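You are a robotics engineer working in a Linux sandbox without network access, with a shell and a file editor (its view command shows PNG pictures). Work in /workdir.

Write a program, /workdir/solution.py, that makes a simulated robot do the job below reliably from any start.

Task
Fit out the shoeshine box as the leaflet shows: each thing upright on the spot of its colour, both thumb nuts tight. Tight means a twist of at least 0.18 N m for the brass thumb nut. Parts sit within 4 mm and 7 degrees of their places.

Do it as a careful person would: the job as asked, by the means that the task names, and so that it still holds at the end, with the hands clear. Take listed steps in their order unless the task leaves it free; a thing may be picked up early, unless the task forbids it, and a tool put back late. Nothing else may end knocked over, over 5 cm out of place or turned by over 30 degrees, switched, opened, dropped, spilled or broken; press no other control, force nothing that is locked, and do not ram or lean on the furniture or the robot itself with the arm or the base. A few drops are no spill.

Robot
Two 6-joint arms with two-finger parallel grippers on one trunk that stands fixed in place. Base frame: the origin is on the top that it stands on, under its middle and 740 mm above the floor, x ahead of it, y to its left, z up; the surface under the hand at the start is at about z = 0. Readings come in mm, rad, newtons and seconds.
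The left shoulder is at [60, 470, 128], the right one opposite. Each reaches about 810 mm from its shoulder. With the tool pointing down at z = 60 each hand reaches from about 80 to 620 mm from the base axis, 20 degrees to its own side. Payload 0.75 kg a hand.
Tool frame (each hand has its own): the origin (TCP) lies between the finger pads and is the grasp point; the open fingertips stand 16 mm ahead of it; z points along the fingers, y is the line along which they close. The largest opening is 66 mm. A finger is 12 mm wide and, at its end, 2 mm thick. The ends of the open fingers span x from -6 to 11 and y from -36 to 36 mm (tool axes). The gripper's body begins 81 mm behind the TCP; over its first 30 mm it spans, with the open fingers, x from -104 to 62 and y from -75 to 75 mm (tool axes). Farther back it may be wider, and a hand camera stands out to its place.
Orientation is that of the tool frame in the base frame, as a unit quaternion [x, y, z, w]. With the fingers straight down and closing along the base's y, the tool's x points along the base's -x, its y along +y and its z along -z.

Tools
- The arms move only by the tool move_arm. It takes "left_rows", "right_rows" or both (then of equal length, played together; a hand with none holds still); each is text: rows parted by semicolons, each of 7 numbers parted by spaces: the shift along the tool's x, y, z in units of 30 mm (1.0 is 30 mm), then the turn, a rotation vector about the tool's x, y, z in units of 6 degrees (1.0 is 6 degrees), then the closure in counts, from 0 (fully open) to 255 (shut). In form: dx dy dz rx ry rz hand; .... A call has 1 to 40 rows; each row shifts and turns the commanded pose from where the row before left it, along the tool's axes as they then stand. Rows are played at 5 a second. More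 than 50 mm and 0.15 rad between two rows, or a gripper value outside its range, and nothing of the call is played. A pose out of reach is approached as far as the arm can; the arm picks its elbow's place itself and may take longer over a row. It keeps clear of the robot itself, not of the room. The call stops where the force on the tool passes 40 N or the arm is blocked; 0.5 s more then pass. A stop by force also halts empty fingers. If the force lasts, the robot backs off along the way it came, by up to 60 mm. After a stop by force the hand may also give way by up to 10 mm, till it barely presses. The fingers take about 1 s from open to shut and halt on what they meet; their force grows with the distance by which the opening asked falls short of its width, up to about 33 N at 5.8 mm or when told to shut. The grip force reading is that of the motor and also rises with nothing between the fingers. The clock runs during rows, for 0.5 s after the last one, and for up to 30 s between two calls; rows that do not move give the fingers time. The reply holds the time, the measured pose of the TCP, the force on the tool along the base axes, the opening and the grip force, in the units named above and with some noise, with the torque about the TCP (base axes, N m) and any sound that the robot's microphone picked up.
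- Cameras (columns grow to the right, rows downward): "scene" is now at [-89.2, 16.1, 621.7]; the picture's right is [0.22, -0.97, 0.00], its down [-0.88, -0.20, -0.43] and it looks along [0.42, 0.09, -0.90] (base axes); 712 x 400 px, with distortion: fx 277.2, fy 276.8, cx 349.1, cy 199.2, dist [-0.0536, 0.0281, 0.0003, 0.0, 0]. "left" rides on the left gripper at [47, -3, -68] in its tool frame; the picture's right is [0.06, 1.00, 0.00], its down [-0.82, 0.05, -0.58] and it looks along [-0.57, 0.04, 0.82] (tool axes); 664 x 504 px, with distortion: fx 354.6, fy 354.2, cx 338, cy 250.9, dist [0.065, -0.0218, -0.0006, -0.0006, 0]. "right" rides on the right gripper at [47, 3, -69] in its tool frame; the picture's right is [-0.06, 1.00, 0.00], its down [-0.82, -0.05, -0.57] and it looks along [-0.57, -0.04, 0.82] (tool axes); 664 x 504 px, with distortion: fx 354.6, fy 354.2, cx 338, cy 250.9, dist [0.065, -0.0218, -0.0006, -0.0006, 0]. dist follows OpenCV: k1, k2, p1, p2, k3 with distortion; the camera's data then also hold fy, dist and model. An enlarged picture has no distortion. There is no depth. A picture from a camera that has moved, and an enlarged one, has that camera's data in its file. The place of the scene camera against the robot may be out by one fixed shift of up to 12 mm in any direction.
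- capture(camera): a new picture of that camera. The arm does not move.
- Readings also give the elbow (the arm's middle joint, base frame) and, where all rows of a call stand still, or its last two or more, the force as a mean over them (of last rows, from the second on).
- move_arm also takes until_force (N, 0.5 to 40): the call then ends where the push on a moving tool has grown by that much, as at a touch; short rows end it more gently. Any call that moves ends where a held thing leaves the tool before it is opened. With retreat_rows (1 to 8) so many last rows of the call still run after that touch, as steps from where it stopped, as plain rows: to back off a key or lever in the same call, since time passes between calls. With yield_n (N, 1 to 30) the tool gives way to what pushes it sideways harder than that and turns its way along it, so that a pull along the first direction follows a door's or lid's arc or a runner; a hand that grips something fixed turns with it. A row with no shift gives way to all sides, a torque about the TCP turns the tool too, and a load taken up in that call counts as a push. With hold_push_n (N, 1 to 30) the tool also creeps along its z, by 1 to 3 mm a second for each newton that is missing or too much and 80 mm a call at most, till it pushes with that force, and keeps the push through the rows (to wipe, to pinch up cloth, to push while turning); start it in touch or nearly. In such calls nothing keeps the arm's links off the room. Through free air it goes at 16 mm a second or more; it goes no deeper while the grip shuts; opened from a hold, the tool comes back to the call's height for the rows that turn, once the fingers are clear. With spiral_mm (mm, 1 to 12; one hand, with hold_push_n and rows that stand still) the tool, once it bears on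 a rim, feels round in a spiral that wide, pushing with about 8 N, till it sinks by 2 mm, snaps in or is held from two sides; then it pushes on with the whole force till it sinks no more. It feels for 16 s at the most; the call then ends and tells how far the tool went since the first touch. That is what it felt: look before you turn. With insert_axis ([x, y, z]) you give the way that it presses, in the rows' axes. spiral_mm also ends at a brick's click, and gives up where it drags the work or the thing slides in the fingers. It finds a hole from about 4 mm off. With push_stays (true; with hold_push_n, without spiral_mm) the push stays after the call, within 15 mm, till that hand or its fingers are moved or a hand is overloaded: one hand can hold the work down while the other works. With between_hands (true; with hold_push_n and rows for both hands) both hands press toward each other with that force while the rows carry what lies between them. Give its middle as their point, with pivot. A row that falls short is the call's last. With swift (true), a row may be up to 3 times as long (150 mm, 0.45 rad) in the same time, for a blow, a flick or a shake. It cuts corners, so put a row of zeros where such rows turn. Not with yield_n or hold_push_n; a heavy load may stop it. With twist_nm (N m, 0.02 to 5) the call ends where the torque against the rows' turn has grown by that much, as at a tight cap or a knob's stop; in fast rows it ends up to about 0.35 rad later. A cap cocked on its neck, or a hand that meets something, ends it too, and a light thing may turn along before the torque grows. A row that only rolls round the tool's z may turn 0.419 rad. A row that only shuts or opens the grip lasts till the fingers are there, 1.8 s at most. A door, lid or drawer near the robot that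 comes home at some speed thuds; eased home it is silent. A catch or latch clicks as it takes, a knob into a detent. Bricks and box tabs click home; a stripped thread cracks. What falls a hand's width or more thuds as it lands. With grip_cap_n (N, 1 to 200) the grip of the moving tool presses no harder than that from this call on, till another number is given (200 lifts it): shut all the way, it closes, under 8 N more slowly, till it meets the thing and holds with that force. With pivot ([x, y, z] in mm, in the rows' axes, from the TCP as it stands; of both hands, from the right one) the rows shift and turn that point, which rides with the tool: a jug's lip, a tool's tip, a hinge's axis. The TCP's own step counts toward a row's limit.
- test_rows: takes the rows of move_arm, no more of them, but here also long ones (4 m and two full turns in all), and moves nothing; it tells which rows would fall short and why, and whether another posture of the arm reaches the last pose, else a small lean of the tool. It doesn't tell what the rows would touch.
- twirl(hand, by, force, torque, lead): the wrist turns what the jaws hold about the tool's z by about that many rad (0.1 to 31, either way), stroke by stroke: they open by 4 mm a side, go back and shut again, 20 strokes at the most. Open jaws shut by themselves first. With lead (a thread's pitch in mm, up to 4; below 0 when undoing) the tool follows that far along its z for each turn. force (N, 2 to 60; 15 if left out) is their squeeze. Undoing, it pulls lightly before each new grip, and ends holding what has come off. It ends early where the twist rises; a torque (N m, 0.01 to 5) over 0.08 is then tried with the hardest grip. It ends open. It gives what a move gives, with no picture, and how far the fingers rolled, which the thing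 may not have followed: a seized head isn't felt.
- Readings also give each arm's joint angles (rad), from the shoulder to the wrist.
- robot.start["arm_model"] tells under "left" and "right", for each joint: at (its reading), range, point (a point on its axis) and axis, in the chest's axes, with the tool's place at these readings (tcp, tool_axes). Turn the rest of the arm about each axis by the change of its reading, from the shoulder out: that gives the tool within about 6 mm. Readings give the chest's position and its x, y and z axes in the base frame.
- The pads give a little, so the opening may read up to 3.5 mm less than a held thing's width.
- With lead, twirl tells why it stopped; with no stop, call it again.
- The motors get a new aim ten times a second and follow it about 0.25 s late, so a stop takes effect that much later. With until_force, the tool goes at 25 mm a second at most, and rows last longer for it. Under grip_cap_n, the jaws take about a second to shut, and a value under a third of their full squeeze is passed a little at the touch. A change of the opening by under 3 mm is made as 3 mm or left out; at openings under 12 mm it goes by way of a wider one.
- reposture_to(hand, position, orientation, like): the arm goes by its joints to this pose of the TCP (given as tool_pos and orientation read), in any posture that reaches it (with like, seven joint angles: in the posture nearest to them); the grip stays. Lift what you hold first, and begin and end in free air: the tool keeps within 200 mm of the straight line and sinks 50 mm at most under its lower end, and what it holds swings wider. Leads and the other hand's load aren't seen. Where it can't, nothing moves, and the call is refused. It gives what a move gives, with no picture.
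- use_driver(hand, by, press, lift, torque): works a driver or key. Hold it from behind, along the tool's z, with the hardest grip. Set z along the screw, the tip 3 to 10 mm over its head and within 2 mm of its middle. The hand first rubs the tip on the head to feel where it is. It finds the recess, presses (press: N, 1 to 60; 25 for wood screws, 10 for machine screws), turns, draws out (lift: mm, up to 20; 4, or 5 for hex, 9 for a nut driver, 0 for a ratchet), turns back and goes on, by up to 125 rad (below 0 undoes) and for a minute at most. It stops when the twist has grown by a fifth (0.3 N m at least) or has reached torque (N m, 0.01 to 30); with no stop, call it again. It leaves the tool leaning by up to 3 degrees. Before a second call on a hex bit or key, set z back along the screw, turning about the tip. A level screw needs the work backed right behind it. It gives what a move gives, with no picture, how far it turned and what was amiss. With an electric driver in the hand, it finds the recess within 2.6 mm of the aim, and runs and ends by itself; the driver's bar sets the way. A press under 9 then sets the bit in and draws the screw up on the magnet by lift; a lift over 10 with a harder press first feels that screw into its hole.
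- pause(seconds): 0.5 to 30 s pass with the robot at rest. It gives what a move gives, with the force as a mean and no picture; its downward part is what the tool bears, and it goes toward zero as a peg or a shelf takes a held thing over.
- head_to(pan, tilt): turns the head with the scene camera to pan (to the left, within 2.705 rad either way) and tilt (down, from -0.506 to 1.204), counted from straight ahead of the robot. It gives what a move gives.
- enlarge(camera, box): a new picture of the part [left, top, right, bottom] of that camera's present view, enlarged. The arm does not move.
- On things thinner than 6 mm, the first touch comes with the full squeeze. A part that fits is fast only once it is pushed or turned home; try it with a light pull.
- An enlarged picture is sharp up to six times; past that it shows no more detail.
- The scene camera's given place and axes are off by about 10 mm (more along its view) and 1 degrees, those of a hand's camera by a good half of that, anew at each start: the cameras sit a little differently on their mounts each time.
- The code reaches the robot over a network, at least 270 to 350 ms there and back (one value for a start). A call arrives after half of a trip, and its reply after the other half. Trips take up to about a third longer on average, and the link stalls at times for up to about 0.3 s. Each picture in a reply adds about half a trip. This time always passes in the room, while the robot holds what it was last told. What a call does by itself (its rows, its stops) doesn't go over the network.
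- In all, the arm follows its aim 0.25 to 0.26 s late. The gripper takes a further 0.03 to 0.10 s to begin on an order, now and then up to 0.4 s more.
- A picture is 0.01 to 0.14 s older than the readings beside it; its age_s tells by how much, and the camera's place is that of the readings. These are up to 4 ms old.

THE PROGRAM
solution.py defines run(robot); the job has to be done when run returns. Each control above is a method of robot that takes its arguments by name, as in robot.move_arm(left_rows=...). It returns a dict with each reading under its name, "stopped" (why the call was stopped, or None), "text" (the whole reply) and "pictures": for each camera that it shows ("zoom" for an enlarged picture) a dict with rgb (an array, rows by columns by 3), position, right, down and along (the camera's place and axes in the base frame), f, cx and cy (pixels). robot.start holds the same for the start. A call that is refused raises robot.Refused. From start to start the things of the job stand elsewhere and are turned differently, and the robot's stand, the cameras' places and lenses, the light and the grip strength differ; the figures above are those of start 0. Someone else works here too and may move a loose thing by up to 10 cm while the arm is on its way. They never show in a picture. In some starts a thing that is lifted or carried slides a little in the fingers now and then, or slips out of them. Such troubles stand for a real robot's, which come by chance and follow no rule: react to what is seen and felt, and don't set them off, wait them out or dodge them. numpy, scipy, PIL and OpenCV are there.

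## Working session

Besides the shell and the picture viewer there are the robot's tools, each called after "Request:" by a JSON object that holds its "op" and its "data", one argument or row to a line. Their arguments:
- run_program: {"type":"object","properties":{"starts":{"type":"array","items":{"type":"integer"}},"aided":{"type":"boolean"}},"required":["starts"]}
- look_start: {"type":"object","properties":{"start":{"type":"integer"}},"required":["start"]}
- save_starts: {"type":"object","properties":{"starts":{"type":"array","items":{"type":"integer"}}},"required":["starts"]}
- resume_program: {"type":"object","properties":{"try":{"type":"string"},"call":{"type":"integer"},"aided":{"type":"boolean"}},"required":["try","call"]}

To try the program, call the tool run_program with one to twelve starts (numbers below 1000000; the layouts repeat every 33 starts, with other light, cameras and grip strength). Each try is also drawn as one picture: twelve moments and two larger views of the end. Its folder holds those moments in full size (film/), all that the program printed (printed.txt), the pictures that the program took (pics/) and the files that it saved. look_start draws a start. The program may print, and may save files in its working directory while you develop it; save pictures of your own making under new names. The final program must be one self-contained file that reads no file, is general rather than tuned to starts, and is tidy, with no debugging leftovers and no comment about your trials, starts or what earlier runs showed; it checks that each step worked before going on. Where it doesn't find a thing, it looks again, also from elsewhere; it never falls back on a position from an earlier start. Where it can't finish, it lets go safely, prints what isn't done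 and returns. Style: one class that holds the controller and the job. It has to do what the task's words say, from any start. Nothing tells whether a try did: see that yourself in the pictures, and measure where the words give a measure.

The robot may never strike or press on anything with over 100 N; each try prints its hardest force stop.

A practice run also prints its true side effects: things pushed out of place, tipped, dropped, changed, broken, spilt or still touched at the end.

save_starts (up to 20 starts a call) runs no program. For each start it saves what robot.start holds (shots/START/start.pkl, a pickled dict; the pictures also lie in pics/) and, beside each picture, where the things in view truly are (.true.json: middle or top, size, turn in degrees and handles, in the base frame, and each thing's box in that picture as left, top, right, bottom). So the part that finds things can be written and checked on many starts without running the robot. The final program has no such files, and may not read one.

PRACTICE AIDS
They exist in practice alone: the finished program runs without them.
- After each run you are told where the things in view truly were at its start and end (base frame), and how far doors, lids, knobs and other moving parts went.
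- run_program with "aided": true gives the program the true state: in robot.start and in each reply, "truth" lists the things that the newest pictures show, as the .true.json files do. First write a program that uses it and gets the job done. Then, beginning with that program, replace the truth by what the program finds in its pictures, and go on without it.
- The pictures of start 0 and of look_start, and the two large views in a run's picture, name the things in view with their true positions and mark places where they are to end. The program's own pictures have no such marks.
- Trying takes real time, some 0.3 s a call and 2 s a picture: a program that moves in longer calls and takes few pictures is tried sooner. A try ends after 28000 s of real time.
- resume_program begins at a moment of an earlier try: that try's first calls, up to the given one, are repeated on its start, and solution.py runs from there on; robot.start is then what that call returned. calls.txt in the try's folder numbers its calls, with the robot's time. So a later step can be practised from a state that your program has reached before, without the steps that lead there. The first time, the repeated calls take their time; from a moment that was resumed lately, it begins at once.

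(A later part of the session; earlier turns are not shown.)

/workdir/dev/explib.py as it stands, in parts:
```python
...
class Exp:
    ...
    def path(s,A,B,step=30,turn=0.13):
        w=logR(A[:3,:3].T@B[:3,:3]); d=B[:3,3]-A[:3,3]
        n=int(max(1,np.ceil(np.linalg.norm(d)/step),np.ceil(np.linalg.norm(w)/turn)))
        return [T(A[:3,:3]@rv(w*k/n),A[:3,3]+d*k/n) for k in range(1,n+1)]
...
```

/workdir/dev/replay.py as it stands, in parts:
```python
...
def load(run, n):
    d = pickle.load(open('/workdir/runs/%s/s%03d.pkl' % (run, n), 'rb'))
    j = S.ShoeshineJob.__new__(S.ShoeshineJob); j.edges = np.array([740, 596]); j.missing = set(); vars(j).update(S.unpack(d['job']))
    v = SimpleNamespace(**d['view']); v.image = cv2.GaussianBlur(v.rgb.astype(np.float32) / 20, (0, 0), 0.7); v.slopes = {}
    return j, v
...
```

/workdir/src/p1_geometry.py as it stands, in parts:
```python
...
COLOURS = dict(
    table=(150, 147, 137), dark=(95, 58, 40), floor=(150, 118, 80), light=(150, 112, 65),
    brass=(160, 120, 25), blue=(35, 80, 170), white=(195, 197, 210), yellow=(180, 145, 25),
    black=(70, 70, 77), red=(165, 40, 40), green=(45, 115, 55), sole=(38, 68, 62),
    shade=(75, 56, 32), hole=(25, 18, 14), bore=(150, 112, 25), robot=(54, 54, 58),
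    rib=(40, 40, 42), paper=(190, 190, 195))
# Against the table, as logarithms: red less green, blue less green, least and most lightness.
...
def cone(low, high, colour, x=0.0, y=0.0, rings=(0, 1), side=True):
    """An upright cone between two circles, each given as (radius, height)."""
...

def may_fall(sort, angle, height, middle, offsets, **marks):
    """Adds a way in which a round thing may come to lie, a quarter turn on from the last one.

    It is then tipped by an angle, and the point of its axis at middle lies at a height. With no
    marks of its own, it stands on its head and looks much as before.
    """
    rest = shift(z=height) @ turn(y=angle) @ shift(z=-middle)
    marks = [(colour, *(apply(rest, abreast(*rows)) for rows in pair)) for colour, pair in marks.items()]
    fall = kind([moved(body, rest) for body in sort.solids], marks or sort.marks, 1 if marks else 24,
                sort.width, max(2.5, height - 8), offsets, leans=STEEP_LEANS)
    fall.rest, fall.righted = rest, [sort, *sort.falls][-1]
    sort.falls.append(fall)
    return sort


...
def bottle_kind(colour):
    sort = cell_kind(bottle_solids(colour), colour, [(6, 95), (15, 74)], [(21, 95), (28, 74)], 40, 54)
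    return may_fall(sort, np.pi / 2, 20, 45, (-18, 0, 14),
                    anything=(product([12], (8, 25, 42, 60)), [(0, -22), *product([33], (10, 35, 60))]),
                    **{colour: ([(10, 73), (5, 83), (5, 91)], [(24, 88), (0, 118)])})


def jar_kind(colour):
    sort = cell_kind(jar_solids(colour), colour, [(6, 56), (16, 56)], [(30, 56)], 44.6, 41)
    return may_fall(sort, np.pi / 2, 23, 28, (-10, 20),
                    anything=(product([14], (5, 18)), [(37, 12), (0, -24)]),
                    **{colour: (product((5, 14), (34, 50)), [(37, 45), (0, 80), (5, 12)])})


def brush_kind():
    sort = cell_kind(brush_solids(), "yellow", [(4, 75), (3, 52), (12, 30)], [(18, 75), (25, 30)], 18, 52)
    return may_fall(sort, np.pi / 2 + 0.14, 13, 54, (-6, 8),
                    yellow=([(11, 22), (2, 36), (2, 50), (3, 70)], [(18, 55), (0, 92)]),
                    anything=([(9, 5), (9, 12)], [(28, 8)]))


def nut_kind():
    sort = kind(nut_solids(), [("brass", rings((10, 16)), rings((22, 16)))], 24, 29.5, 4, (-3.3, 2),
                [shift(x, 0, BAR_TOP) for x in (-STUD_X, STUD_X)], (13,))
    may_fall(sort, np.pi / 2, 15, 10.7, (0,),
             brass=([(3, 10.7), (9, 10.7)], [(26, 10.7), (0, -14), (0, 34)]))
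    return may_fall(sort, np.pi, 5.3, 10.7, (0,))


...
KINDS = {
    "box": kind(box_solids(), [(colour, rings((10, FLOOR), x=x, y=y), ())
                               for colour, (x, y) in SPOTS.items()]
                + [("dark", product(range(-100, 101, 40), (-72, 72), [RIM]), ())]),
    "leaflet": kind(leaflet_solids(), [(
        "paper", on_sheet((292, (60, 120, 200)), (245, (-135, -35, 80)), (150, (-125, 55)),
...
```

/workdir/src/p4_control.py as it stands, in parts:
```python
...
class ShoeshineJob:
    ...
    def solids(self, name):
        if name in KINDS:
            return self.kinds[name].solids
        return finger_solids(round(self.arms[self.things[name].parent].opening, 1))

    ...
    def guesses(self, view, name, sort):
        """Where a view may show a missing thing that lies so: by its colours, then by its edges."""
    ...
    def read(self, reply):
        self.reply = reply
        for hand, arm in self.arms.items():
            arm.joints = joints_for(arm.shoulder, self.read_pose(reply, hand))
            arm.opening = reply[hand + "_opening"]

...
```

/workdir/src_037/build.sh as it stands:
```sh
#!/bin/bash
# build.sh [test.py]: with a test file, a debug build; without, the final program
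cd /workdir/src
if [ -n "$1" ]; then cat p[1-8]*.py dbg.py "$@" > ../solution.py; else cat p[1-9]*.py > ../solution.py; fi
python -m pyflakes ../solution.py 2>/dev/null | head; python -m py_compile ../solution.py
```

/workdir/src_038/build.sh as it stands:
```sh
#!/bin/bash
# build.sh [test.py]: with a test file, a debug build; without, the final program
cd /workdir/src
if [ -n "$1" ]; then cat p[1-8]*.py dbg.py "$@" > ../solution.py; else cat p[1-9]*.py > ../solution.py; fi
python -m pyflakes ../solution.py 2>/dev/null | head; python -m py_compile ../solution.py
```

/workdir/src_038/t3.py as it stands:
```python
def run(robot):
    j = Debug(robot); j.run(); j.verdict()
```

View /workdir/tmp/a.png

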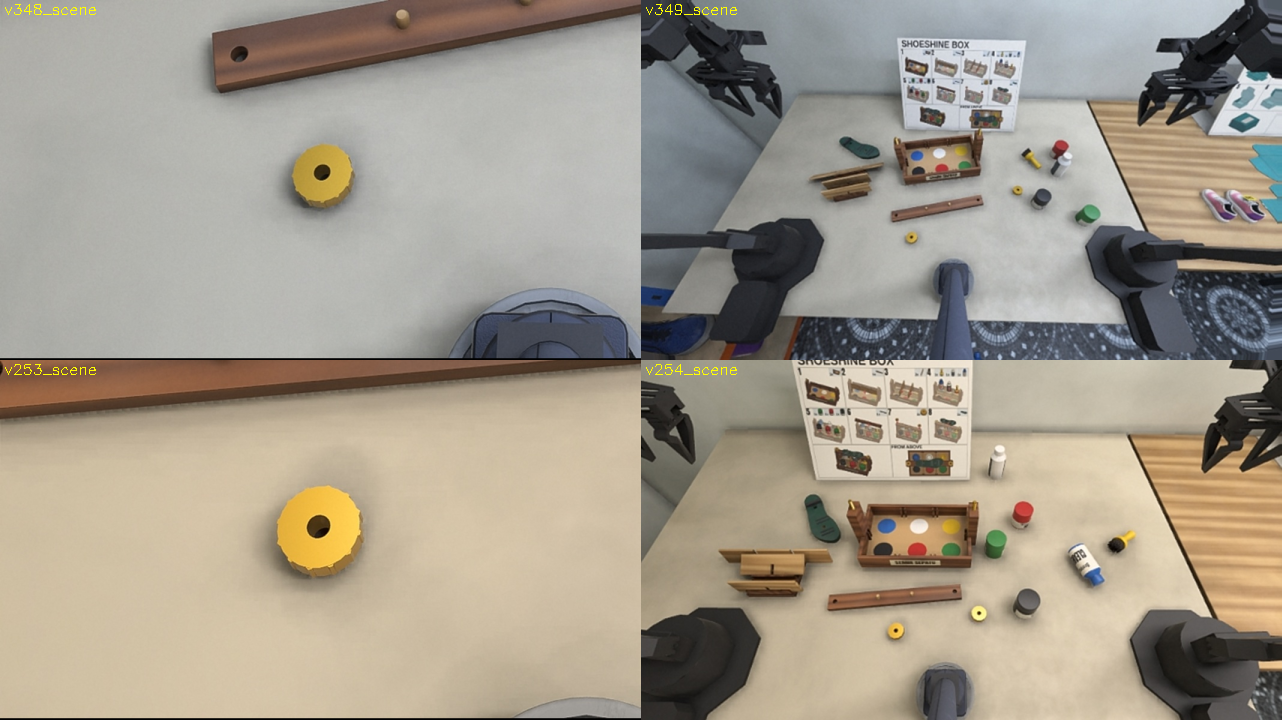

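```bash
cd /workdir; ls runs/040_start2 | grep -v -E "^[sv][0-9]{3}" ; ls runs/040_start2/pics | tail -3; grep -B3 -m1 "NOT FOUND blue" runs/043_start4/log.txt | cut -c1-200; cat > tmp/q.py <<'EOF'
import sys; sys.path.insert(0,'/workdir/dev')
from replay import *
cases=[('039_start26',132,'blue bottle'),('039_start27',139,'blue bottle'),('039_start28',129,'blue bottle'),('039_start4',124,'blue bottle'),('039_start5',127,'blue bottle'),('039_start28',107,'white bottle'),('039_start5',104,'white bottle')]+[('043_start4',n,'blue bottle') for n in map(int,sys.argv[1:])]
for run,n,name in cases:
    out=[]
    for col in (None,(150,150,160),(150,160,190)):
        j,v=load(run,n); j.zoom=lambda *a: v; j.missing={name}; sort=KINDS[name].falls[0]
        sort.solids[0].colour=col or COLOURS[name.split()[0]]
        fits=[]; of=j.fit
        def fit(view,name):
            f=of(view,name); fits.append(f.merit if f else 0); return f
        j.fit=fit; j.guesses(v,name,sort); out.append(' '.join('%.2f'%m for m in fits))
    print(run,n,name,' | '.join(out))
EOF
python tmp/q.py $(grep -m1 "seeks blue bottle/1" runs/043_start4/log.txt | awk '{print $1+1}')
```

```text
calls.txt
film
film.png
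log.txt
pics
printed.txt
solution.py
602_right.png
604_scene.json
604_scene.png
      guesses   |  0.12 n174 s1.8 [
   149 scene seeks blue bottle/1: 0.85@264,-304 0.60@220,-292 0.59@200,-324 0.58@232,-352 0.57@264,-336
      guesses   |  0.59 n161 s1.6 [ // 0.16 n178 s1.4 [ // 0.21 n172 s2.6 [ // 0.20 n173 s1.5 [ // 0.21 n167 s2.2 [
   NOT FOUND blue bottle 0.59 n161 s1.6 [3.6 5.9 -0.3 | -0.0 -0.1 2.5] // 0.16 n178 s1.4 [-7.4 -0.4 -0.0 | -0.0 -0.0 4.9] // 0.21 n172 s2.6 [9.1 1.9 -0.0 | 0.0 0.0 20.0] // 0.20 n173 s1.5 [4.5 6.8 -0.
039_start26 132 blue bottle 0.68 | 0.69 | 0.70
039_start27 139 blue bottle 0.86 0.24 | 0.78 0.46 | 0.82 0.37
039_start28 129 blue bottle 0.87 | 0.82 | 0.84
039_start4 124 blue bottle 0.65 | 0.72 | 0.67
039_start5 127 blue bottle 0.36 0.78 0.27 0.24 | 0.35 0.78 0.25 0.30 | 0.42 0.76 0.23 0.20
039_start28 107 white bottle 0.89 | 0.72 | 0.88
039_start5 104 white bottle 0.91 0.36 | 0.87 0.57 | 0.88 0.36
043_start4 150 blue bottle 0.56 0.20 0.22 0.42 0.25 | 0.69 | 0.54 0.19 0.22 0.44 0.19
```

```bash
cd /workdir; sed -i 's/for col in (None,(150,150,160),(150,160,190)):/for col,k in ((None,2),(None,1),((150,150,160),1),(None,0),((150,150,160),0)):/; s/^        sort.solids\[0\].colour=/        sort.solids[0].rings=KINDS[name].solids[0].rings[:k]; sort.solids[0].colour=/' tmp/q.py; python tmp/q.py 150 | sed -E 's/ 0\.[1-4][0-9]//g'
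```

```text
039_start26 132 blue bottle 0.68 | 0.62 | 0.79 | 0.91 | 0.89
039_start27 139 blue bottle 0.86 | 0.87 | 0.85 0.66 | 1.00 | 1.00
039_start28 129 blue bottle 0.87 | 0.89 | 0.93 | 0.96 | 0.97
039_start4 124 blue bottle 0.65 | 0.66 | 0.85 | | 0.94
039_start5 127 blue bottle 0.78 | 0.82 | 0.87 | 0.97 | 0.97
039_start28 107 white bottle 0.89 | 0.94 | 0.94 | 0.94 | 0.93
039_start5 104 white bottle 0.91 | 0.96 | 0.96 0.63 | 0.98 0.69 | 0.97 0.61
043_start4 150 blue bottle 0.56 | 0.62 | 0.68 | 0.74 | 0.75
```

```bash
cd /workdir/src && python - <<'EOF'
def sub(path, pairs):
    s = open(path).read()
    for a, b in pairs:
        assert s.count(a) == 1, (path, a, s.count(a))
        s = s.replace(a, b)
    open(path, 'w').write(s)
sub('p1_geometry.py', [
("rib=(40, 40, 42), paper=(190, 190, 195))", "rib=(40, 40, 42), paper=(190, 190, 195), label=(150, 150, 160))"),
("def may_fall(sort, angle,", "def may_fall(sort, solids, angle,"),
("for body in sort.solids], marks or", "for body in solids], marks or"),
("""    return may_fall(sort, np.pi / 2, 20, 45,""", """    labelled = [cone((20, 0), (20, 69.5), "label", rings=()), *sort.solids[1:]]
    return may_fall(sort, labelled, np.pi / 2, 20, 45,"""),
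("may_fall(sort, np.pi / 2, 23,", "may_fall(sort, sort.solids, np.pi / 2, 23,"),
("may_fall(sort, np.pi / 2 + 0.14,", "may_fall(sort, sort.solids, np.pi / 2 + 0.14,"),
("may_fall(sort, np.pi / 2, 15,", "may_fall(sort, sort.solids, np.pi / 2, 15,"),
("may_fall(sort, np.pi, 5.3,", "may_fall(sort, sort.solids, np.pi, 5.3,"),
])
EOF
./build.sh t3.py; cd ..; cp -r src src_044; rm -f runs/03[0-6]_*/s*.pkl; df -h . | tail -1; time python dev/plan_all.py 1 7 13 20 | cut -c1-200
```

```text
/dev/vda        252G   21G   61G  25% /
1 [640 592] L19@0 L10@-40>R10@31 L10@-40 R13>L0 R26(2.1) R0 R0>L10(2.7) R19(2.3) R0(3.8) R19@59 L0 R0 L26@-6(2.7) 14s
7 [740 688] L0@-11 L10@-31 L10@-40 R0 R19 R0>L0 R13 R13 L19 L10@-13 R0>L0 R0 L10@-12 16s
13 [748 700] L0@-11 L0@-20 L0@-20 R0>L19 R29(2.0) R0>L0 R13 L10 R0>L13 L0@3 R0>L0 R0 L0@-17 17s
20 [640 560] L29@-1(2.2) L10@-40>R10@-31 L19@-32 R0 R19 R29 R0 R10 R19 R10@-13 L0(2.2) R0 L13@-8>R19@-14 8s
real	0m56.942s
user	0m56.022s
sys	0m0.174s
```

Request:
{"op": "run_program", "data": {
  "starts": [100,105,106,107,108,109,110,111,112,113,114,115],
  "aided": true
}}

```text
start 100: the program ran to its end; ended at 2032 s after 814 calls; force stops 0; side effects: none; picture: runs/044_start100/film.png
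truly, at the start (base frame, mm): shoeshine box middle [419.0, -5.0, 74.0], turned 91.0 degrees; long divider middle [246.0, 321.0, 34.0], turned -59.0 degrees; short divider middle [186.0, 285.0, 34.0], turned -59.0 degrees; short divider middle [216.0, 303.0, 34.0], turned -59.0 degrees; blue cleaner bottle middle [329.0, -273.0, 48.0], turned 150.0 degrees; white whitener bottle middle [202.0, -455.0, 48.0], turned 78.0 degrees; yellow dauber brush middle [22.0, -327.0, 39.0], turned 104.0 degrees; black cream jar middle [166.0, -259.0, 28.0], turned -67.0 degrees; red cream jar middle [249.0, -162.0, 28.0], turned 160.0 degrees; green cream jar middle [444.0, -229.0, 28.0], turned 82.0 degrees; bridge bar middle [153.0, 10.0, 12.0], turned -92.0 degrees; green footrest middle [426.0, 338.0, 11.0], turned 13.0 degrees; brass thumb nut middle [244.0, -22.0, 8.0], turned 61.0 degrees; brass thumb nut middle [365.0, -427.0, 8.0], turned -13.0 degrees; leaflet middle [628.0, -7.0, 133.0], turned -92.0 degrees; wooden divider holder middle [216.0, 303.0, 13.0], turned -59.0 degrees
truly, at the end (base frame, mm): shoeshine box middle [413.0, -10.0, 74.0], turned 91.0 degrees; long divider middle [413.0, -10.0, 33.0], turned -89.0 degrees; short divider middle [412.0, 29.0, 33.0], turned 0.0 degrees; short divider middle [413.0, -49.0, 33.0], turned 1.0 degrees; blue cleaner bottle middle [377.0, -89.0, 59.0], turned 74.0 degrees; white whitener bottle middle [379.0, -11.0, 59.0], turned -86.0 degrees; yellow dauber brush middle [378.0, 68.0, 50.0], turned -153.0 degrees; black cream jar middle [449.0, -89.0, 39.0], turned -97.0 degrees; red cream jar middle [447.0, -10.0, 39.0], turned 146.0 degrees; green cream jar middle [447.0, 71.0, 39.0], turned 37.0 degrees;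 bridge bar middle [413.0, -10.0, 133.0], turned -90.0 degrees; green footrest middle [413.0, -10.0, 145.0], turned 91.0 degrees; brass thumb nut middle [411.0, 116.0, 142.0], turned -36.0 degrees; brass thumb nut middle [414.0, -136.0, 142.0], turned 12.0 degrees; wooden divider holder middle [212.0, 302.0, 13.0], turned -59.0 degrees
Setback: the left arm stopped on its way: out of reach
Setback: the nut 1 is not where it was
The box is fitted out.

start 105: the program ran to its end; ended at 1746 s after 750 calls; force stops 0; side effects: none; picture: runs/044_start105/film.png
truly, at the start (base frame, mm): shoeshine box middle [334.0, 5.0, 74.0], turned -89.0 degrees; long divider middle [266.0, 336.0, 34.0], turned -87.0 degrees; short divider middle [196.0, 332.0, 34.0], turned -87.0 degrees; short divider middle [231.0, 334.0, 34.0], turned -87.0 degrees; blue cleaner bottle middle [444.0, -420.0, 48.0], turned -174.0 degrees; white whitener bottle middle [355.0, -335.0, 48.0], turned -121.0 degrees; yellow dauber brush middle [150.0, -214.0, 39.0], turned -95.0 degrees; black cream jar middle [301.0, -243.0, 28.0], turned -111.0 degrees; red cream jar middle [482.0, -279.0, 28.0], turned 180.0 degrees; green cream jar middle [427.0, -205.0, 28.0], turned 71.0 degrees; bridge bar middle [218.0, 33.0, 12.0], turned -91.0 degrees; green footrest middle [36.0, 219.0, 11.0], turned -63.0 degrees; brass thumb nut middle [476.0, -62.0, 8.0], turned 17.0 degrees; brass thumb nut middle [156.0, -87.0, 8.0], turned 180.0 degrees; wooden divider holder middle [231.0, 334.0, 13.0], turned -87.0 degrees; leaflet middle [612.0, 74.0, 133.0], turned -90.0 degrees
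truly, at the end (base frame, mm): shoeshine box middle [334.0, 6.0, 74.0], turned -89.0 degrees; long divider middle [334.0, 6.0, 33.0], turned -89.0 degrees; short divider middle [333.0, 45.0, 33.0], turned 1.0 degrees; short divider middle [335.0, -34.0, 33.0], turned 1.0 degrees; blue cleaner bottle middle [367.0, 85.0, 59.0], turned -83.0 degrees; white whitener bottle middle [369.0, 7.0, 59.0], turned -88.0 degrees; yellow dauber brush middle [370.0, -74.0, 50.0], turned -78.0 degrees; black cream jar middle [298.0, 84.0, 39.0], turned 96.0 degrees; red cream jar middle [299.0, 4.0, 39.0], turned 152.0 degrees; green cream jar middle [300.0, -74.0, 39.0], turned 19.0 degrees; bridge bar middle [334.0, 5.0, 133.0], turned -89.0 degrees; green footrest middle [334.0, 6.0, 145.0], turned -89.0 degrees; brass thumb nut middle [336.0, -120.0, 142.0], turned 3.0 degrees; brass thumb nut middle [332.0, 132.0, 142.0], turned 37.0 degrees; wooden divider holder middle [216.0, 336.0, 13.0], turned -86.0 degrees
Setback: the green jar is not where it was
The box is fitted out.

start 106: the program ran to its end; ended at 1835 s after 759 calls; force stops 0; side effects: none; picture: runs/044_start106/film.png
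truly, at the start (base frame, mm): shoeshine box middle [330.0, 32.0, 74.0], turned -96.0 degrees; long divider middle [323.0, 333.0, 34.0], turned -78.0 degrees; short divider middle [255.0, 319.0, 34.0], turned -78.0 degrees; short divider middle [289.0, 326.0, 34.0], turned -78.0 degrees; blue cleaner bottle middle [378.0, -195.0, 48.0], turned -90.0 degrees; white whitener bottle middle [395.0, -311.0, 48.0], turned 10.0 degrees; yellow dauber brush middle [128.0, -171.0, 39.0], turned -105.0 degrees; black cream jar middle [197.0, -96.0, 28.0], turned -102.0 degrees; red cream jar middle [318.0, -268.0, 28.0], turned 125.0 degrees; green cream jar middle [516.0, -259.0, 28.0], turned 154.0 degrees; bridge bar middle [144.0, 98.0, 12.0], turned -102.0 degrees; green footrest middle [533.0, 423.0, 11.0], turned 54.0 degrees; brass thumb nut middle [301.0, -399.0, 8.0], turned -66.0 degrees; brass thumb nut middle [201.0, -272.0, 8.0], turned -71.0 degrees; leaflet middle [587.0, 74.0, 133.0], turned -76.0 degrees; wooden divider holder middle [289.0, 326.0, 13.0], turned -78.0 degrees
truly, at the end (base frame, mm): shoeshine box middle [328.0, 32.0, 74.0], turned -96.0 degrees; long divider middle [328.0, 32.0, 33.0], turned -96.0 degrees; short divider middle [333.0, 71.0, 33.0], turned -6.0 degrees; short divider middle [324.0, -6.0, 33.0], turned -6.0 degrees; blue cleaner bottle middle [371.0, 108.0, 59.0], turned 10.0 degrees; white whitener bottle middle [365.0, 29.0, 59.0], turned -11.0 degrees; yellow dauber brush middle [355.0, -49.0, 50.0], turned -91.0 degrees; black cream jar middle [302.0, 115.0, 39.0], turned -33.0 degrees; red cream jar middle [294.0, 35.0, 39.0], turned 90.0 degrees; green cream jar middle [285.0, -42.0, 39.0], turned 73.0 degrees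; bridge bar middle [329.0, 31.0, 133.0], turned -96.0 degrees; green footrest middle [329.0, 31.0, 145.0], turned -96.0 degrees; brass thumb nut middle [341.0, 158.0, 142.0], turned -78.0 degrees; brass thumb nut middle [315.0, -93.0, 142.0], turned -94.0 degrees; wooden divider holder middle [279.0, 326.0, 13.0], turned -78.0 degrees
The box is fitted out.

start 107: the program ran to its end; ended at 2001 s after 832 calls; force stops 0; side effects: none; picture: runs/044_start107/film.png
truly, at the start (base frame, mm): shoeshine box middle [367.0, -25.0, 74.0], turned -94.0 degrees; long divider middle [224.0, 284.0, 34.0], turned -90.0 degrees; short divider middle [154.0, 283.0, 34.0], turned -90.0 degrees; short divider middle [189.0, 284.0, 34.0], turned -90.0 degrees; blue cleaner bottle middle [333.0, -433.0, 48.0], turned -48.0 degrees; white whitener bottle middle [473.0, -348.0, 48.0], turned 162.0 degrees; yellow dauber brush middle [259.0, -320.0, 39.0], turned -153.0 degrees; black cream jar middle [81.0, -208.0, 28.0], turned 98.0 degrees; red cream jar middle [386.0, -310.0, 28.0], turned 90.0 degrees; green cream jar middle [404.0, -233.0, 28.0], turned -58.0 degrees; bridge bar middle [192.0, -2.0, 12.0], turned -73.0 degrees; green footrest middle [404.0, 236.0, 11.0], turned 100.0 degrees; brass thumb nut middle [202.0, -211.0, 8.0], turned 144.0 degrees; brass thumb nut middle [461.0, -432.0, 8.0], turned -104.0 degrees; leaflet middle [631.0, -116.0, 133.0], turned -90.0 degrees; wooden divider holder middle [189.0, 284.0, 13.0], turned -90.0 degrees
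truly, at the end (base frame, mm): shoeshine box middle [363.0, -30.0, 74.0], turned -94.0 degrees; long divider middle [363.0, -30.0, 33.0], turned -94.0 degrees; short divider middle [366.0, 8.0, 33.0], turned -4.0 degrees; short divider middle [360.0, -69.0, 33.0], turned -4.0 degrees; blue cleaner bottle middle [404.0, 47.0, 59.0], turned -8.0 degrees; white whitener bottle middle [398.0, -34.0, 59.0], turned -157.0 degrees; yellow dauber brush middle [392.0, -113.0, 50.0], turned -112.0 degrees; black cream jar middle [333.0, 50.0, 39.0], turned 64.0 degrees; red cream jar middle [329.0, -28.0, 39.0], turned -158.0 degrees; green cream jar middle [322.0, -107.0, 39.0], turned -168.0 degrees; bridge bar middle [363.0, -30.0, 133.0], turned -94.0 degrees; green footrest middle [364.0, -30.0, 145.0], turned -94.0 degrees; brass thumb nut middle [354.0, -156.0, 142.0], turned 103.0 degrees; brass thumb nut middle [373.0, 95.0, 142.0], turned -44.0 degrees; wooden divider holder middle [180.0, 285.0, 13.0], turned -90.0 degrees
Setback: the red jar is not where it was
The box is fitted out.

start 108: the program ran to its end; ended at 1254 s after 522 calls; force stops 0; side effects: none; picture: runs/044_start108/film.png
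truly, at the start (base frame, mm): shoeshine box middle [404.0, 3.0, 74.0], turned 88.0 degrees; long divider middle [278.0, 313.0, 34.0], turned -89.0 degrees; short divider middle [209.0, 312.0, 34.0], turned -89.0 degrees; short divider middle [244.0, 312.0, 34.0], turned -89.0 degrees; blue cleaner bottle middle [41.0, -148.0, 48.0], turned -124.0 degrees; white whitener bottle middle [323.0, -214.0, 48.0], turned 30.0 degrees; yellow dauber brush middle [222.0, -239.0, 39.0], turned 180.0 degrees; black cream jar middle [77.0, -244.0, 28.0], turned 22.0 degrees; red cream jar middle [261.0, -28.0, 28.0], turned 31.0 degrees; green cream jar middle [253.0, -458.0, 28.0], turned -68.0 degrees; bridge bar middle [157.0, 37.0, 12.0], turned 105.0 degrees; green footrest middle [416.0, 363.0, 11.0], turned 170.0 degrees; brass thumb nut middle [492.0, -423.0, 8.0], turned -32.0 degrees; brass thumb nut middle [370.0, -383.0, 8.0], turned -86.0 degrees; wooden divider holder middle [244.0, 312.0, 13.0], turned -89.0 degrees
truly, at the end (base frame, mm): shoeshine box middle [404.0, 3.0, 74.0], turned 88.0 degrees; long divider middle [404.0, 2.0, 33.0], turned -92.0 degrees; short divider middle [406.0, 41.0, 33.0], turned -2.0 degrees; short divider middle [402.0, -37.0, 33.0], turned -2.0 degrees; blue cleaner bottle middle [365.0, -74.0, 59.0], turned -95.0 degrees; white whitener bottle middle [370.0, 4.0, 59.0], turned 43.0 degrees; yellow dauber brush middle [372.0, 82.0, 50.0], turned 148.0 degrees; black cream jar middle [437.0, -79.0, 39.0], turned -39.0 degrees; red cream jar middle [440.0, 0.0, 39.0], turned 44.0 degrees; green cream jar middle [443.0, 80.0, 39.0], turned -10.0 degrees; bridge bar middle [157.0, 37.0, 12.0], turned 105.0 degrees; green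 footrest middle [416.0, 363.0, 11.0], turned 170.0 degrees; brass thumb nut middle [492.0, -423.0, 8.0], turned -32.0 degrees; brass thumb nut middle [370.0, -383.0, 8.0], turned -86.0 degrees; wooden divider holder middle [226.0, 314.0, 13.0], turned -89.0 degrees
Setback: the black jar is not where it was
Setback: the black jar is not where it was
Setback: the black jar is not where it was
Setback: the black jar is not where it was
Setback: the black jar is not where it was
Setback: the black jar is not where it was
Setback: the black jar is not where it was
Setback: the black jar is not where it was
Setback: the black jar is not where it was
Setback: the black jar is not where it was
Not done: black jar, bar, nut 1, nut 2, footrest

start 109: the program ran to its end; ended at 1595 s after 600 calls; force stops 0; side effects: none; picture: runs/044_start109/film.png
truly, at the start (base frame, mm): shoeshine box middle [337.0, -67.0, 74.0], turned -89.0 degrees; long divider middle [221.0, 264.0, 34.0], turned -85.0 degrees; short divider middle [151.0, 258.0, 34.0], turned -85.0 degrees; short divider middle [186.0, 261.0, 34.0], turned -85.0 degrees; blue cleaner bottle middle [316.0, -408.0, 48.0], turned -170.0 degrees; white whitener bottle middle [184.0, -264.0, 48.0], turned 138.0 degrees; yellow dauber brush middle [319.0, -252.0, 39.0], turned 134.0 degrees; black cream jar middle [472.0, -186.0, 28.0], turned 86.0 degrees; red cream jar middle [458.0, -96.0, 28.0], turned 174.0 degrees; green cream jar middle [463.0, -380.0, 28.0], turned -161.0 degrees; bridge bar middle [185.0, -26.0, 12.0], turned -81.0 degrees; green footrest middle [355.0, 268.0, 11.0], turned -67.0 degrees; brass thumb nut middle [238.0, -378.0, 8.0], turned 8.0 degrees; brass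 thumb nut middle [388.0, -297.0, 8.0], turned -108.0 degrees; wooden divider holder middle [186.0, 261.0, 13.0], turned -85.0 degrees; leaflet middle [624.0, -64.0, 133.0], turned -93.0 degrees
truly, at the end (base frame, mm): shoeshine box middle [366.0, -141.0, 96.0], turned -84.0 degrees; long divider middle [382.0, -139.0, 58.0], turned -84.0 degrees; short divider middle [378.0, -100.0, 58.0], turned 6.0 degrees; short divider middle [387.0, -178.0, 58.0], turned 6.0 degrees; blue cleaner bottle middle [316.0, -408.0, 48.0], turned -170.0 degrees; white whitener bottle middle [184.0, -264.0, 48.0], turned 138.0 degrees; yellow dauber brush middle [309.0, -253.0, 39.0], turned 133.0 degrees; green cream jar middle [463.0, -380.0, 28.0], turned -161.0 degrees; bridge bar middle [185.0, -26.0, 12.0], turned -81.0 degrees; green footrest middle [355.0, 268.0, 11.0], turned -67.0 degrees; brass thumb nut middle [238.0, -378.0, 8.0], turned 8.0 degrees; brass thumb nut middle [388.0, -297.0, 8.0], turned -108.0 degrees; wooden divider holder middle [170.0, 264.0, 13.0], turned -85.0 degrees
Setback: the left arm stopped on its way: out of reach
Setback: the short divider 2 has turned in the fingers
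Setback: the box is not where it was
Setback: the short divider 2 is not to be found
Setback: the short divider 2 is not to be found
Setback: the short divider 2 is not to be found
Setback: the short divider 2 is not to be found
Setback: the short divider 2 is not to be found
Not done: short divider 2, brush, white bottle, blue bottle, green jar, red jar, black jar, bar, nut 1, nut 2, footrest

start 110: the program ran to its end; ended at 1938 s after 784 calls; force stops 0; side effects: none; picture: runs/044_start110/film.png
truly, at the start (base frame, mm): shoeshine box middle [340.0, 80.0, 74.0], turned -89.0 degrees; long divider middle [326.0, 342.0, 34.0], turned -113.0 degrees; short divider middle [262.0, 369.0, 34.0], turned -113.0 degrees; short divider middle [294.0, 355.0, 34.0], turned -113.0 degrees; blue cleaner bottle middle [185.0, -154.0, 48.0], turned -100.0 degrees; white whitener bottle middle [207.0, -321.0, 48.0], turned -128.0 degrees; yellow dauber brush middle [365.0, -259.0, 39.0], turned 88.0 degrees; black cream jar middle [379.0, -370.0, 28.0], turned 12.0 degrees; red cream jar middle [109.0, 73.0, 28.0], turned -109.0 degrees; green cream jar middle [557.0, -354.0, 28.0], turned -14.0 degrees; bridge bar middle [63.0, 252.0, 12.0], turned 129.0 degrees; green footrest middle [468.0, 202.0, 11.0], turned -89.0 degrees; brass thumb nut middle [455.0, -259.0, 8.0], turned 168.0 degrees; brass thumb nut middle [274.0, -103.0, 8.0], turned 14.0 degrees; leaflet middle [629.0, 163.0, 133.0], turned -92.0 degrees; wooden divider holder middle [294.0, 355.0, 13.0], turned -113.0 degrees
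truly, at the end (base frame, mm): shoeshine box middle [338.0, 81.0, 74.0], turned -89.0 degrees; long divider middle [338.0, 81.0, 33.0], turned 91.0 degrees; short divider middle [337.0, 120.0, 33.0], turned -179.0 degrees; short divider middle [338.0, 42.0, 33.0], turned 1.0 degrees; blue cleaner bottle middle [372.0, 161.0, 59.0], turned 36.0 degrees; white whitener bottle middle [372.0, 81.0, 59.0], turned -6.0 degrees; yellow dauber brush middle [376.0, 3.0, 50.0], turned 134.0 degrees; black cream jar middle [302.0, 160.0, 39.0], turned 179.0 degrees; red cream jar middle [303.0, 79.0, 39.0], turned -92.0 degrees; green cream jar middle [304.0, 1.0, 39.0], turned -58.0 degrees; bridge bar middle [338.0, 81.0, 133.0], turned 91.0 degrees; green footrest middle [338.0, 81.0, 145.0], turned -88.0 degrees; brass thumb nut middle [335.0, 207.0, 142.0], turned 109.0 degrees; brass thumb nut middle [340.0, -45.0, 142.0], turned 105.0 degrees; wooden divider holder middle [278.0, 362.0, 13.0], turned -113.0 degrees
Setback: the nut 1 is not where it was
The box is fitted out.

start 111: the program ran to its end; ended at 1867 s after 765 calls; force stops 0; side effects: none; picture: runs/044_start111/film.png
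truly, at the start (base frame, mm): shoeshine box middle [337.0, -31.0, 74.0], turned -92.0 degrees; long divider middle [228.0, 233.0, 34.0], turned -110.0 degrees; short divider middle [162.0, 256.0, 34.0], turned -110.0 degrees; short divider middle [195.0, 244.0, 34.0], turned -110.0 degrees; blue cleaner bottle middle [327.0, -272.0, 48.0], turned 136.0 degrees; white whitener bottle middle [322.0, -521.0, 48.0], turned -122.0 degrees; yellow dauber brush middle [395.0, -286.0, 39.0], turned 55.0 degrees; black cream jar middle [114.0, -239.0, 28.0], turned 108.0 degrees; red cream jar middle [460.0, -105.0, 28.0], turned 104.0 degrees; green cream jar middle [202.0, -334.0, 28.0], turned -57.0 degrees; bridge bar middle [152.0, -38.0, 12.0], turned -63.0 degrees; green footrest middle [370.0, 310.0, 11.0], turned 123.0 degrees; brass thumb nut middle [347.0, -426.0, 8.0], turned 174.0 degrees; brass thumb nut middle [533.0, -352.0, 8.0], turned 18.0 degrees; wooden divider holder middle [195.0, 244.0, 13.0], turned -110.0 degrees; leaflet middle [610.0, -68.0, 133.0], turned -87.0 degrees
truly, at the end (base frame, mm): shoeshine box middle [335.0, -34.0, 74.0], turned -91.0 degrees; long divider middle [335.0, -34.0, 33.0], turned -91.0 degrees; short divider middle [336.0, 5.0, 33.0], turned -1.0 degrees; short divider middle [334.0, -73.0, 33.0], turned -1.0 degrees; blue cleaner bottle middle [371.0, 43.0, 59.0], turned 150.0 degrees; white whitener bottle middle [369.0, -36.0, 59.0], turned -47.0 degrees; yellow dauber brush middle [369.0, -114.0, 50.0], turned 145.0 degrees; black cream jar middle [302.0, 46.0, 39.0], turned 63.0 degrees; red cream jar middle [299.0, -33.0, 39.0], turned 30.0 degrees; green cream jar middle [299.0, -112.0, 39.0], turned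 -147.0 degrees; bridge bar middle [334.0, -35.0, 133.0], turned -91.0 degrees; green footrest middle [334.0, -34.0, 145.0], turned -91.0 degrees; brass thumb nut middle [337.0, 92.0, 142.0], turned -160.0 degrees; brass thumb nut middle [332.0, -160.0, 142.0], turned 118.0 degrees; wooden divider holder middle [188.0, 249.0, 13.0], turned -109.0 degrees
The box is fitted out.

start 112: the program ran to its end; ended at 1936 s after 803 calls; force stops 0; side effects: none; picture: runs/044_start112/film.png
truly, at the start (base frame, mm): shoeshine box middle [350.0, 85.0, 74.0], turned -95.0 degrees; long divider middle [237.0, 366.0, 34.0], turned -61.0 degrees; short divider middle [176.0, 331.0, 34.0], turned -61.0 degrees; short divider middle [207.0, 348.0, 34.0], turned -61.0 degrees; blue cleaner bottle middle [376.0, -193.0, 48.0], turned 176.0 degrees; white whitener bottle middle [373.0, -106.0, 48.0], turned 10.0 degrees; yellow dauber brush middle [233.0, -389.0, 39.0], turned -33.0 degrees; black cream jar middle [454.0, -242.0, 28.0], turned 171.0 degrees; red cream jar middle [148.0, -80.0, 28.0], turned -85.0 degrees; green cream jar middle [275.0, -223.0, 28.0], turned -14.0 degrees; bridge bar middle [218.0, 108.0, 12.0], turned -87.0 degrees; green footrest middle [407.0, 333.0, 11.0], turned 140.0 degrees; brass thumb nut middle [153.0, -281.0, 8.0], turned -131.0 degrees; brass thumb nut middle [549.0, -376.0, 8.0], turned 150.0 degrees; leaflet middle [605.0, 137.0, 133.0], turned -90.0 degrees; wooden divider holder middle [207.0, 348.0, 13.0], turned -61.0 degrees
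truly, at the end (base frame, mm): shoeshine box middle [350.0, 86.0, 74.0], turned -95.0 degrees; long divider middle [350.0, 85.0, 33.0], turned -95.0 degrees; short divider middle [354.0, 124.0, 33.0], turned -5.0 degrees; short divider middle [346.0, 47.0, 33.0], turned -5.0 degrees; blue cleaner bottle middle [392.0, 161.0, 59.0], turned 111.0 degrees; white whitener bottle middle [384.0, 84.0, 59.0], turned -55.0 degrees; yellow dauber brush middle [377.0, 4.0, 50.0], turned 22.0 degrees; black cream jar middle [321.0, 168.0, 39.0], turned -98.0 degrees; red cream jar middle [314.0, 89.0, 39.0], turned -59.0 degrees; green cream jar middle [308.0, 9.0, 39.0], turned 131.0 degrees; bridge bar middle [349.0, 86.0, 133.0], turned -95.0 degrees; green footrest middle [350.0, 86.0, 145.0], turned -95.0 degrees; brass thumb nut middle [339.0, -40.0, 142.0], turned 102.0 degrees; brass thumb nut middle [361.0, 211.0, 142.0], turned -165.0 degrees; wooden divider holder middle [205.0, 349.0, 13.0], turned -64.0 degrees
The box is fitted out.

start 113: the program ran to its end; ended at 2283 s after 974 calls; force stops 0; side effects: none; picture: runs/044_start113/film.png
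truly, at the start (base frame, mm): shoeshine box middle [325.0, -41.0, 74.0], turned -91.0 degrees; long divider middle [373.0, 230.0, 34.0], turned -85.0 degrees; short divider middle [303.0, 223.0, 34.0], turned -85.0 degrees; short divider middle [338.0, 226.0, 34.0], turned -85.0 degrees; blue cleaner bottle middle [428.0, -263.0, 48.0], turned -124.0 degrees; white whitener bottle middle [344.0, -318.0, 48.0], turned -86.0 degrees; yellow dauber brush middle [541.0, -367.0, 39.0], turned 124.0 degrees; black cream jar middle [148.0, -319.0, 28.0], turned -175.0 degrees; red cream jar middle [328.0, -406.0, 28.0], turned -36.0 degrees; green cream jar middle [280.0, -248.0, 28.0], turned -18.0 degrees; bridge bar middle [214.0, -30.0, 12.0], turned -90.0 degrees; green footrest middle [488.0, 289.0, 11.0], turned -57.0 degrees; brass thumb nut middle [179.0, -453.0, 8.0], turned 38.0 degrees; brass thumb nut middle [152.0, -29.0, 8.0], turned -83.0 degrees; wooden divider holder middle [338.0, 226.0, 13.0], turned -85.0 degrees
truly, at the end (base frame, mm): shoeshine box middle [320.0, -47.0, 74.0], turned -88.0 degrees; long divider middle [320.0, -47.0, 33.0], turned -88.0 degrees; short divider middle [321.0, -86.0, 33.0], turned 2.0 degrees; short divider middle [319.0, -9.0, 33.0], turned 2.0 degrees; blue cleaner bottle middle [352.0, 32.0, 59.0], turned -93.0 degrees; white whitener bottle middle [355.0, -46.0, 59.0], turned -54.0 degrees; yellow dauber brush middle [357.0, -126.0, 50.0], turned -159.0 degrees; black cream jar middle [283.0, 29.0, 39.0], turned 146.0 degrees; red cream jar middle [286.0, -49.0, 39.0], turned -63.0 degrees; green cream jar middle [288.0, -128.0, 39.0], turned -137.0 degrees; bridge bar middle [319.0, -48.0, 134.0], turned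 -88.0 degrees; green footrest middle [488.0, 289.0, 11.0], turned -57.0 degrees; brass thumb nut middle [113.0, 56.0, 8.0], turned 143.0 degrees; brass thumb nut middle [316.0, 78.0, 142.0], turned 155.0 degrees; wooden divider holder middle [325.0, 228.0, 13.0], turned -84.0 degrees
Setback: the nut 2 is not where it was
Setback: the left arm stopped on its way: stopped in row 6 (left hand): the held thing left the tool; the commanded pose is now the measured one
Setback: the right arm stopped on its way: out of reach
Not done: nut 1, footrest

start 114: the program ran to its end; ended at 1951 s after 772 calls; force stops 0; side effects: none; picture: runs/044_start114/film.png
truly, at the start (base frame, mm): shoeshine box middle [333.0, 47.0, 74.0], turned 178.0 degrees; long divider middle [259.0, 290.0, 34.0], turned -67.0 degrees; short divider middle [194.0, 263.0, 34.0], turned -67.0 degrees; short divider middle [227.0, 276.0, 34.0], turned -67.0 degrees; blue cleaner bottle middle [518.0, -377.0, 48.0], turned -62.0 degrees; white whitener bottle middle [432.0, -320.0, 48.0], turned -79.0 degrees; yellow dauber brush middle [421.0, -162.0, 39.0], turned -161.0 degrees; black cream jar middle [278.0, -296.0, 28.0], turned 141.0 degrees; red cream jar middle [216.0, -463.0, 28.0], turned 110.0 degrees; green cream jar middle [405.0, -432.0, 28.0], turned 81.0 degrees; bridge bar middle [120.0, -116.0, 12.0], turned 90.0 degrees; green footrest middle [418.0, 300.0, 11.0], turned -119.0 degrees; brass thumb nut middle [372.0, -237.0, 8.0], turned 105.0 degrees; brass thumb nut middle [237.0, -90.0, 8.0], turned 31.0 degrees; leaflet middle [622.0, -13.0, 133.0], turned -92.0 degrees; wooden divider holder middle [227.0, 276.0, 13.0], turned -67.0 degrees
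truly, at the end (base frame, mm): shoeshine box middle [334.0, 46.0, 74.0], turned 174.0 degrees; long divider middle [334.0, 47.0, 33.0], turned -6.0 degrees; short divider middle [295.0, 51.0, 33.0], turned -96.0 degrees; short divider middle [373.0, 43.0, 33.0], turned -96.0 degrees; blue cleaner bottle middle [408.0, 4.0, 59.0], turned -8.0 degrees; white whitener bottle middle [330.0, 11.0, 59.0], turned -26.0 degrees; yellow dauber brush middle [251.0, 19.0, 50.0], turned -77.0 degrees; black cream jar middle [415.0, 74.0, 39.0], turned -134.0 degrees; red cream jar middle [337.0, 80.0, 39.0], turned 13.0 degrees; green cream jar middle [259.0, 89.0, 39.0], turned 118.0 degrees; bridge bar middle [334.0, 45.0, 134.0], turned 174.0 degrees; green footrest middle [418.0, 300.0, 11.0], turned -119.0 degrees; brass thumb nut middle [209.0, 59.0, 142.0], turned 36.0 degrees; brass thumb nut middle [460.0, 33.0, 149.0], turned 64.0 degrees; wooden divider holder middle [224.0, 276.0, 13.0], turned -67.0 degrees
Setback: the left hand has no clear way
Setback: the green jar is not where it was
Setback: the left arm cannot reach
Setback: the left arm cannot reach
Setback: the left arm cannot reach
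Setback: the left arm cannot reach
Setback: the left arm cannot reach
Setback: the left arm cannot reach
Setback: the left arm cannot reach
Setback: the left arm cannot reach
Not done: nut 1, footrest

start 115: the program ran to its end; ended at 1819 s after 773 calls; force stops 0; side effects: none; picture: runs/044_start115/film.png
truly, at the start (base frame, mm): shoeshine box middle [378.0, 54.0, 74.0], turned -105.0 degrees; long divider middle [320.0, 398.0, 34.0], turned -89.0 degrees; short divider middle [250.0, 397.0, 34.0], turned -89.0 degrees; short divider middle [285.0, 397.0, 34.0], turned -89.0 degrees; blue cleaner bottle middle [311.0, -171.0, 48.0], turned -8.0 degrees; white whitener bottle middle [397.0, -176.0, 48.0], turned 102.0 degrees; yellow dauber brush middle [234.0, -250.0, 39.0], turned 90.0 degrees; black cream jar middle [125.0, -218.0, 28.0], turned -28.0 degrees; red cream jar middle [128.0, -305.0, 28.0], turned 87.0 degrees; green cream jar middle [358.0, -310.0, 28.0], turned -88.0 degrees; bridge bar middle [97.0, 133.0, 12.0], turned 87.0 degrees; green footrest middle [426.0, 324.0, 11.0], turned 85.0 degrees; brass thumb nut middle [216.0, 187.0, 8.0], turned -58.0 degrees; brass thumb nut middle [192.0, -47.0, 8.0], turned 91.0 degrees; wooden divider holder middle [285.0, 397.0, 13.0], turned -89.0 degrees; leaflet middle [621.0, 41.0, 133.0], turned -91.0 degrees
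truly, at the end (base frame, mm): shoeshine box middle [377.0, 56.0, 74.0], turned -104.0 degrees; long divider middle [377.0, 56.0, 33.0], turned -105.0 degrees; short divider middle [387.0, 93.0, 33.0], turned -14.0 degrees; short divider middle [367.0, 18.0, 33.0], turned -15.0 degrees; blue cleaner bottle middle [430.0, 125.0, 59.0], turned -23.0 degrees; white whitener bottle middle [410.0, 47.0, 59.0], turned 87.0 degrees; yellow dauber brush middle [390.0, -29.0, 50.0], turned 133.0 degrees; black cream jar middle [362.0, 140.0, 39.0], turned 61.0 degrees; red cream jar middle [344.0, 63.0, 39.0], turned -153.0 degrees; green cream jar middle [323.0, -12.0, 39.0], turned 50.0 degrees; bridge bar middle [376.0, 55.0, 133.0], turned 76.0 degrees; green footrest middle [376.0, 55.0, 145.0], turned -104.0 degrees; brass thumb nut middle [408.0, 178.0, 142.0], turned -40.0 degrees; brass thumb nut middle [345.0, -66.0, 142.0], turned 48.0 degrees; wooden divider holder middle [272.0, 397.0, 13.0], turned -88.0 degrees
The box is fitted out.
```

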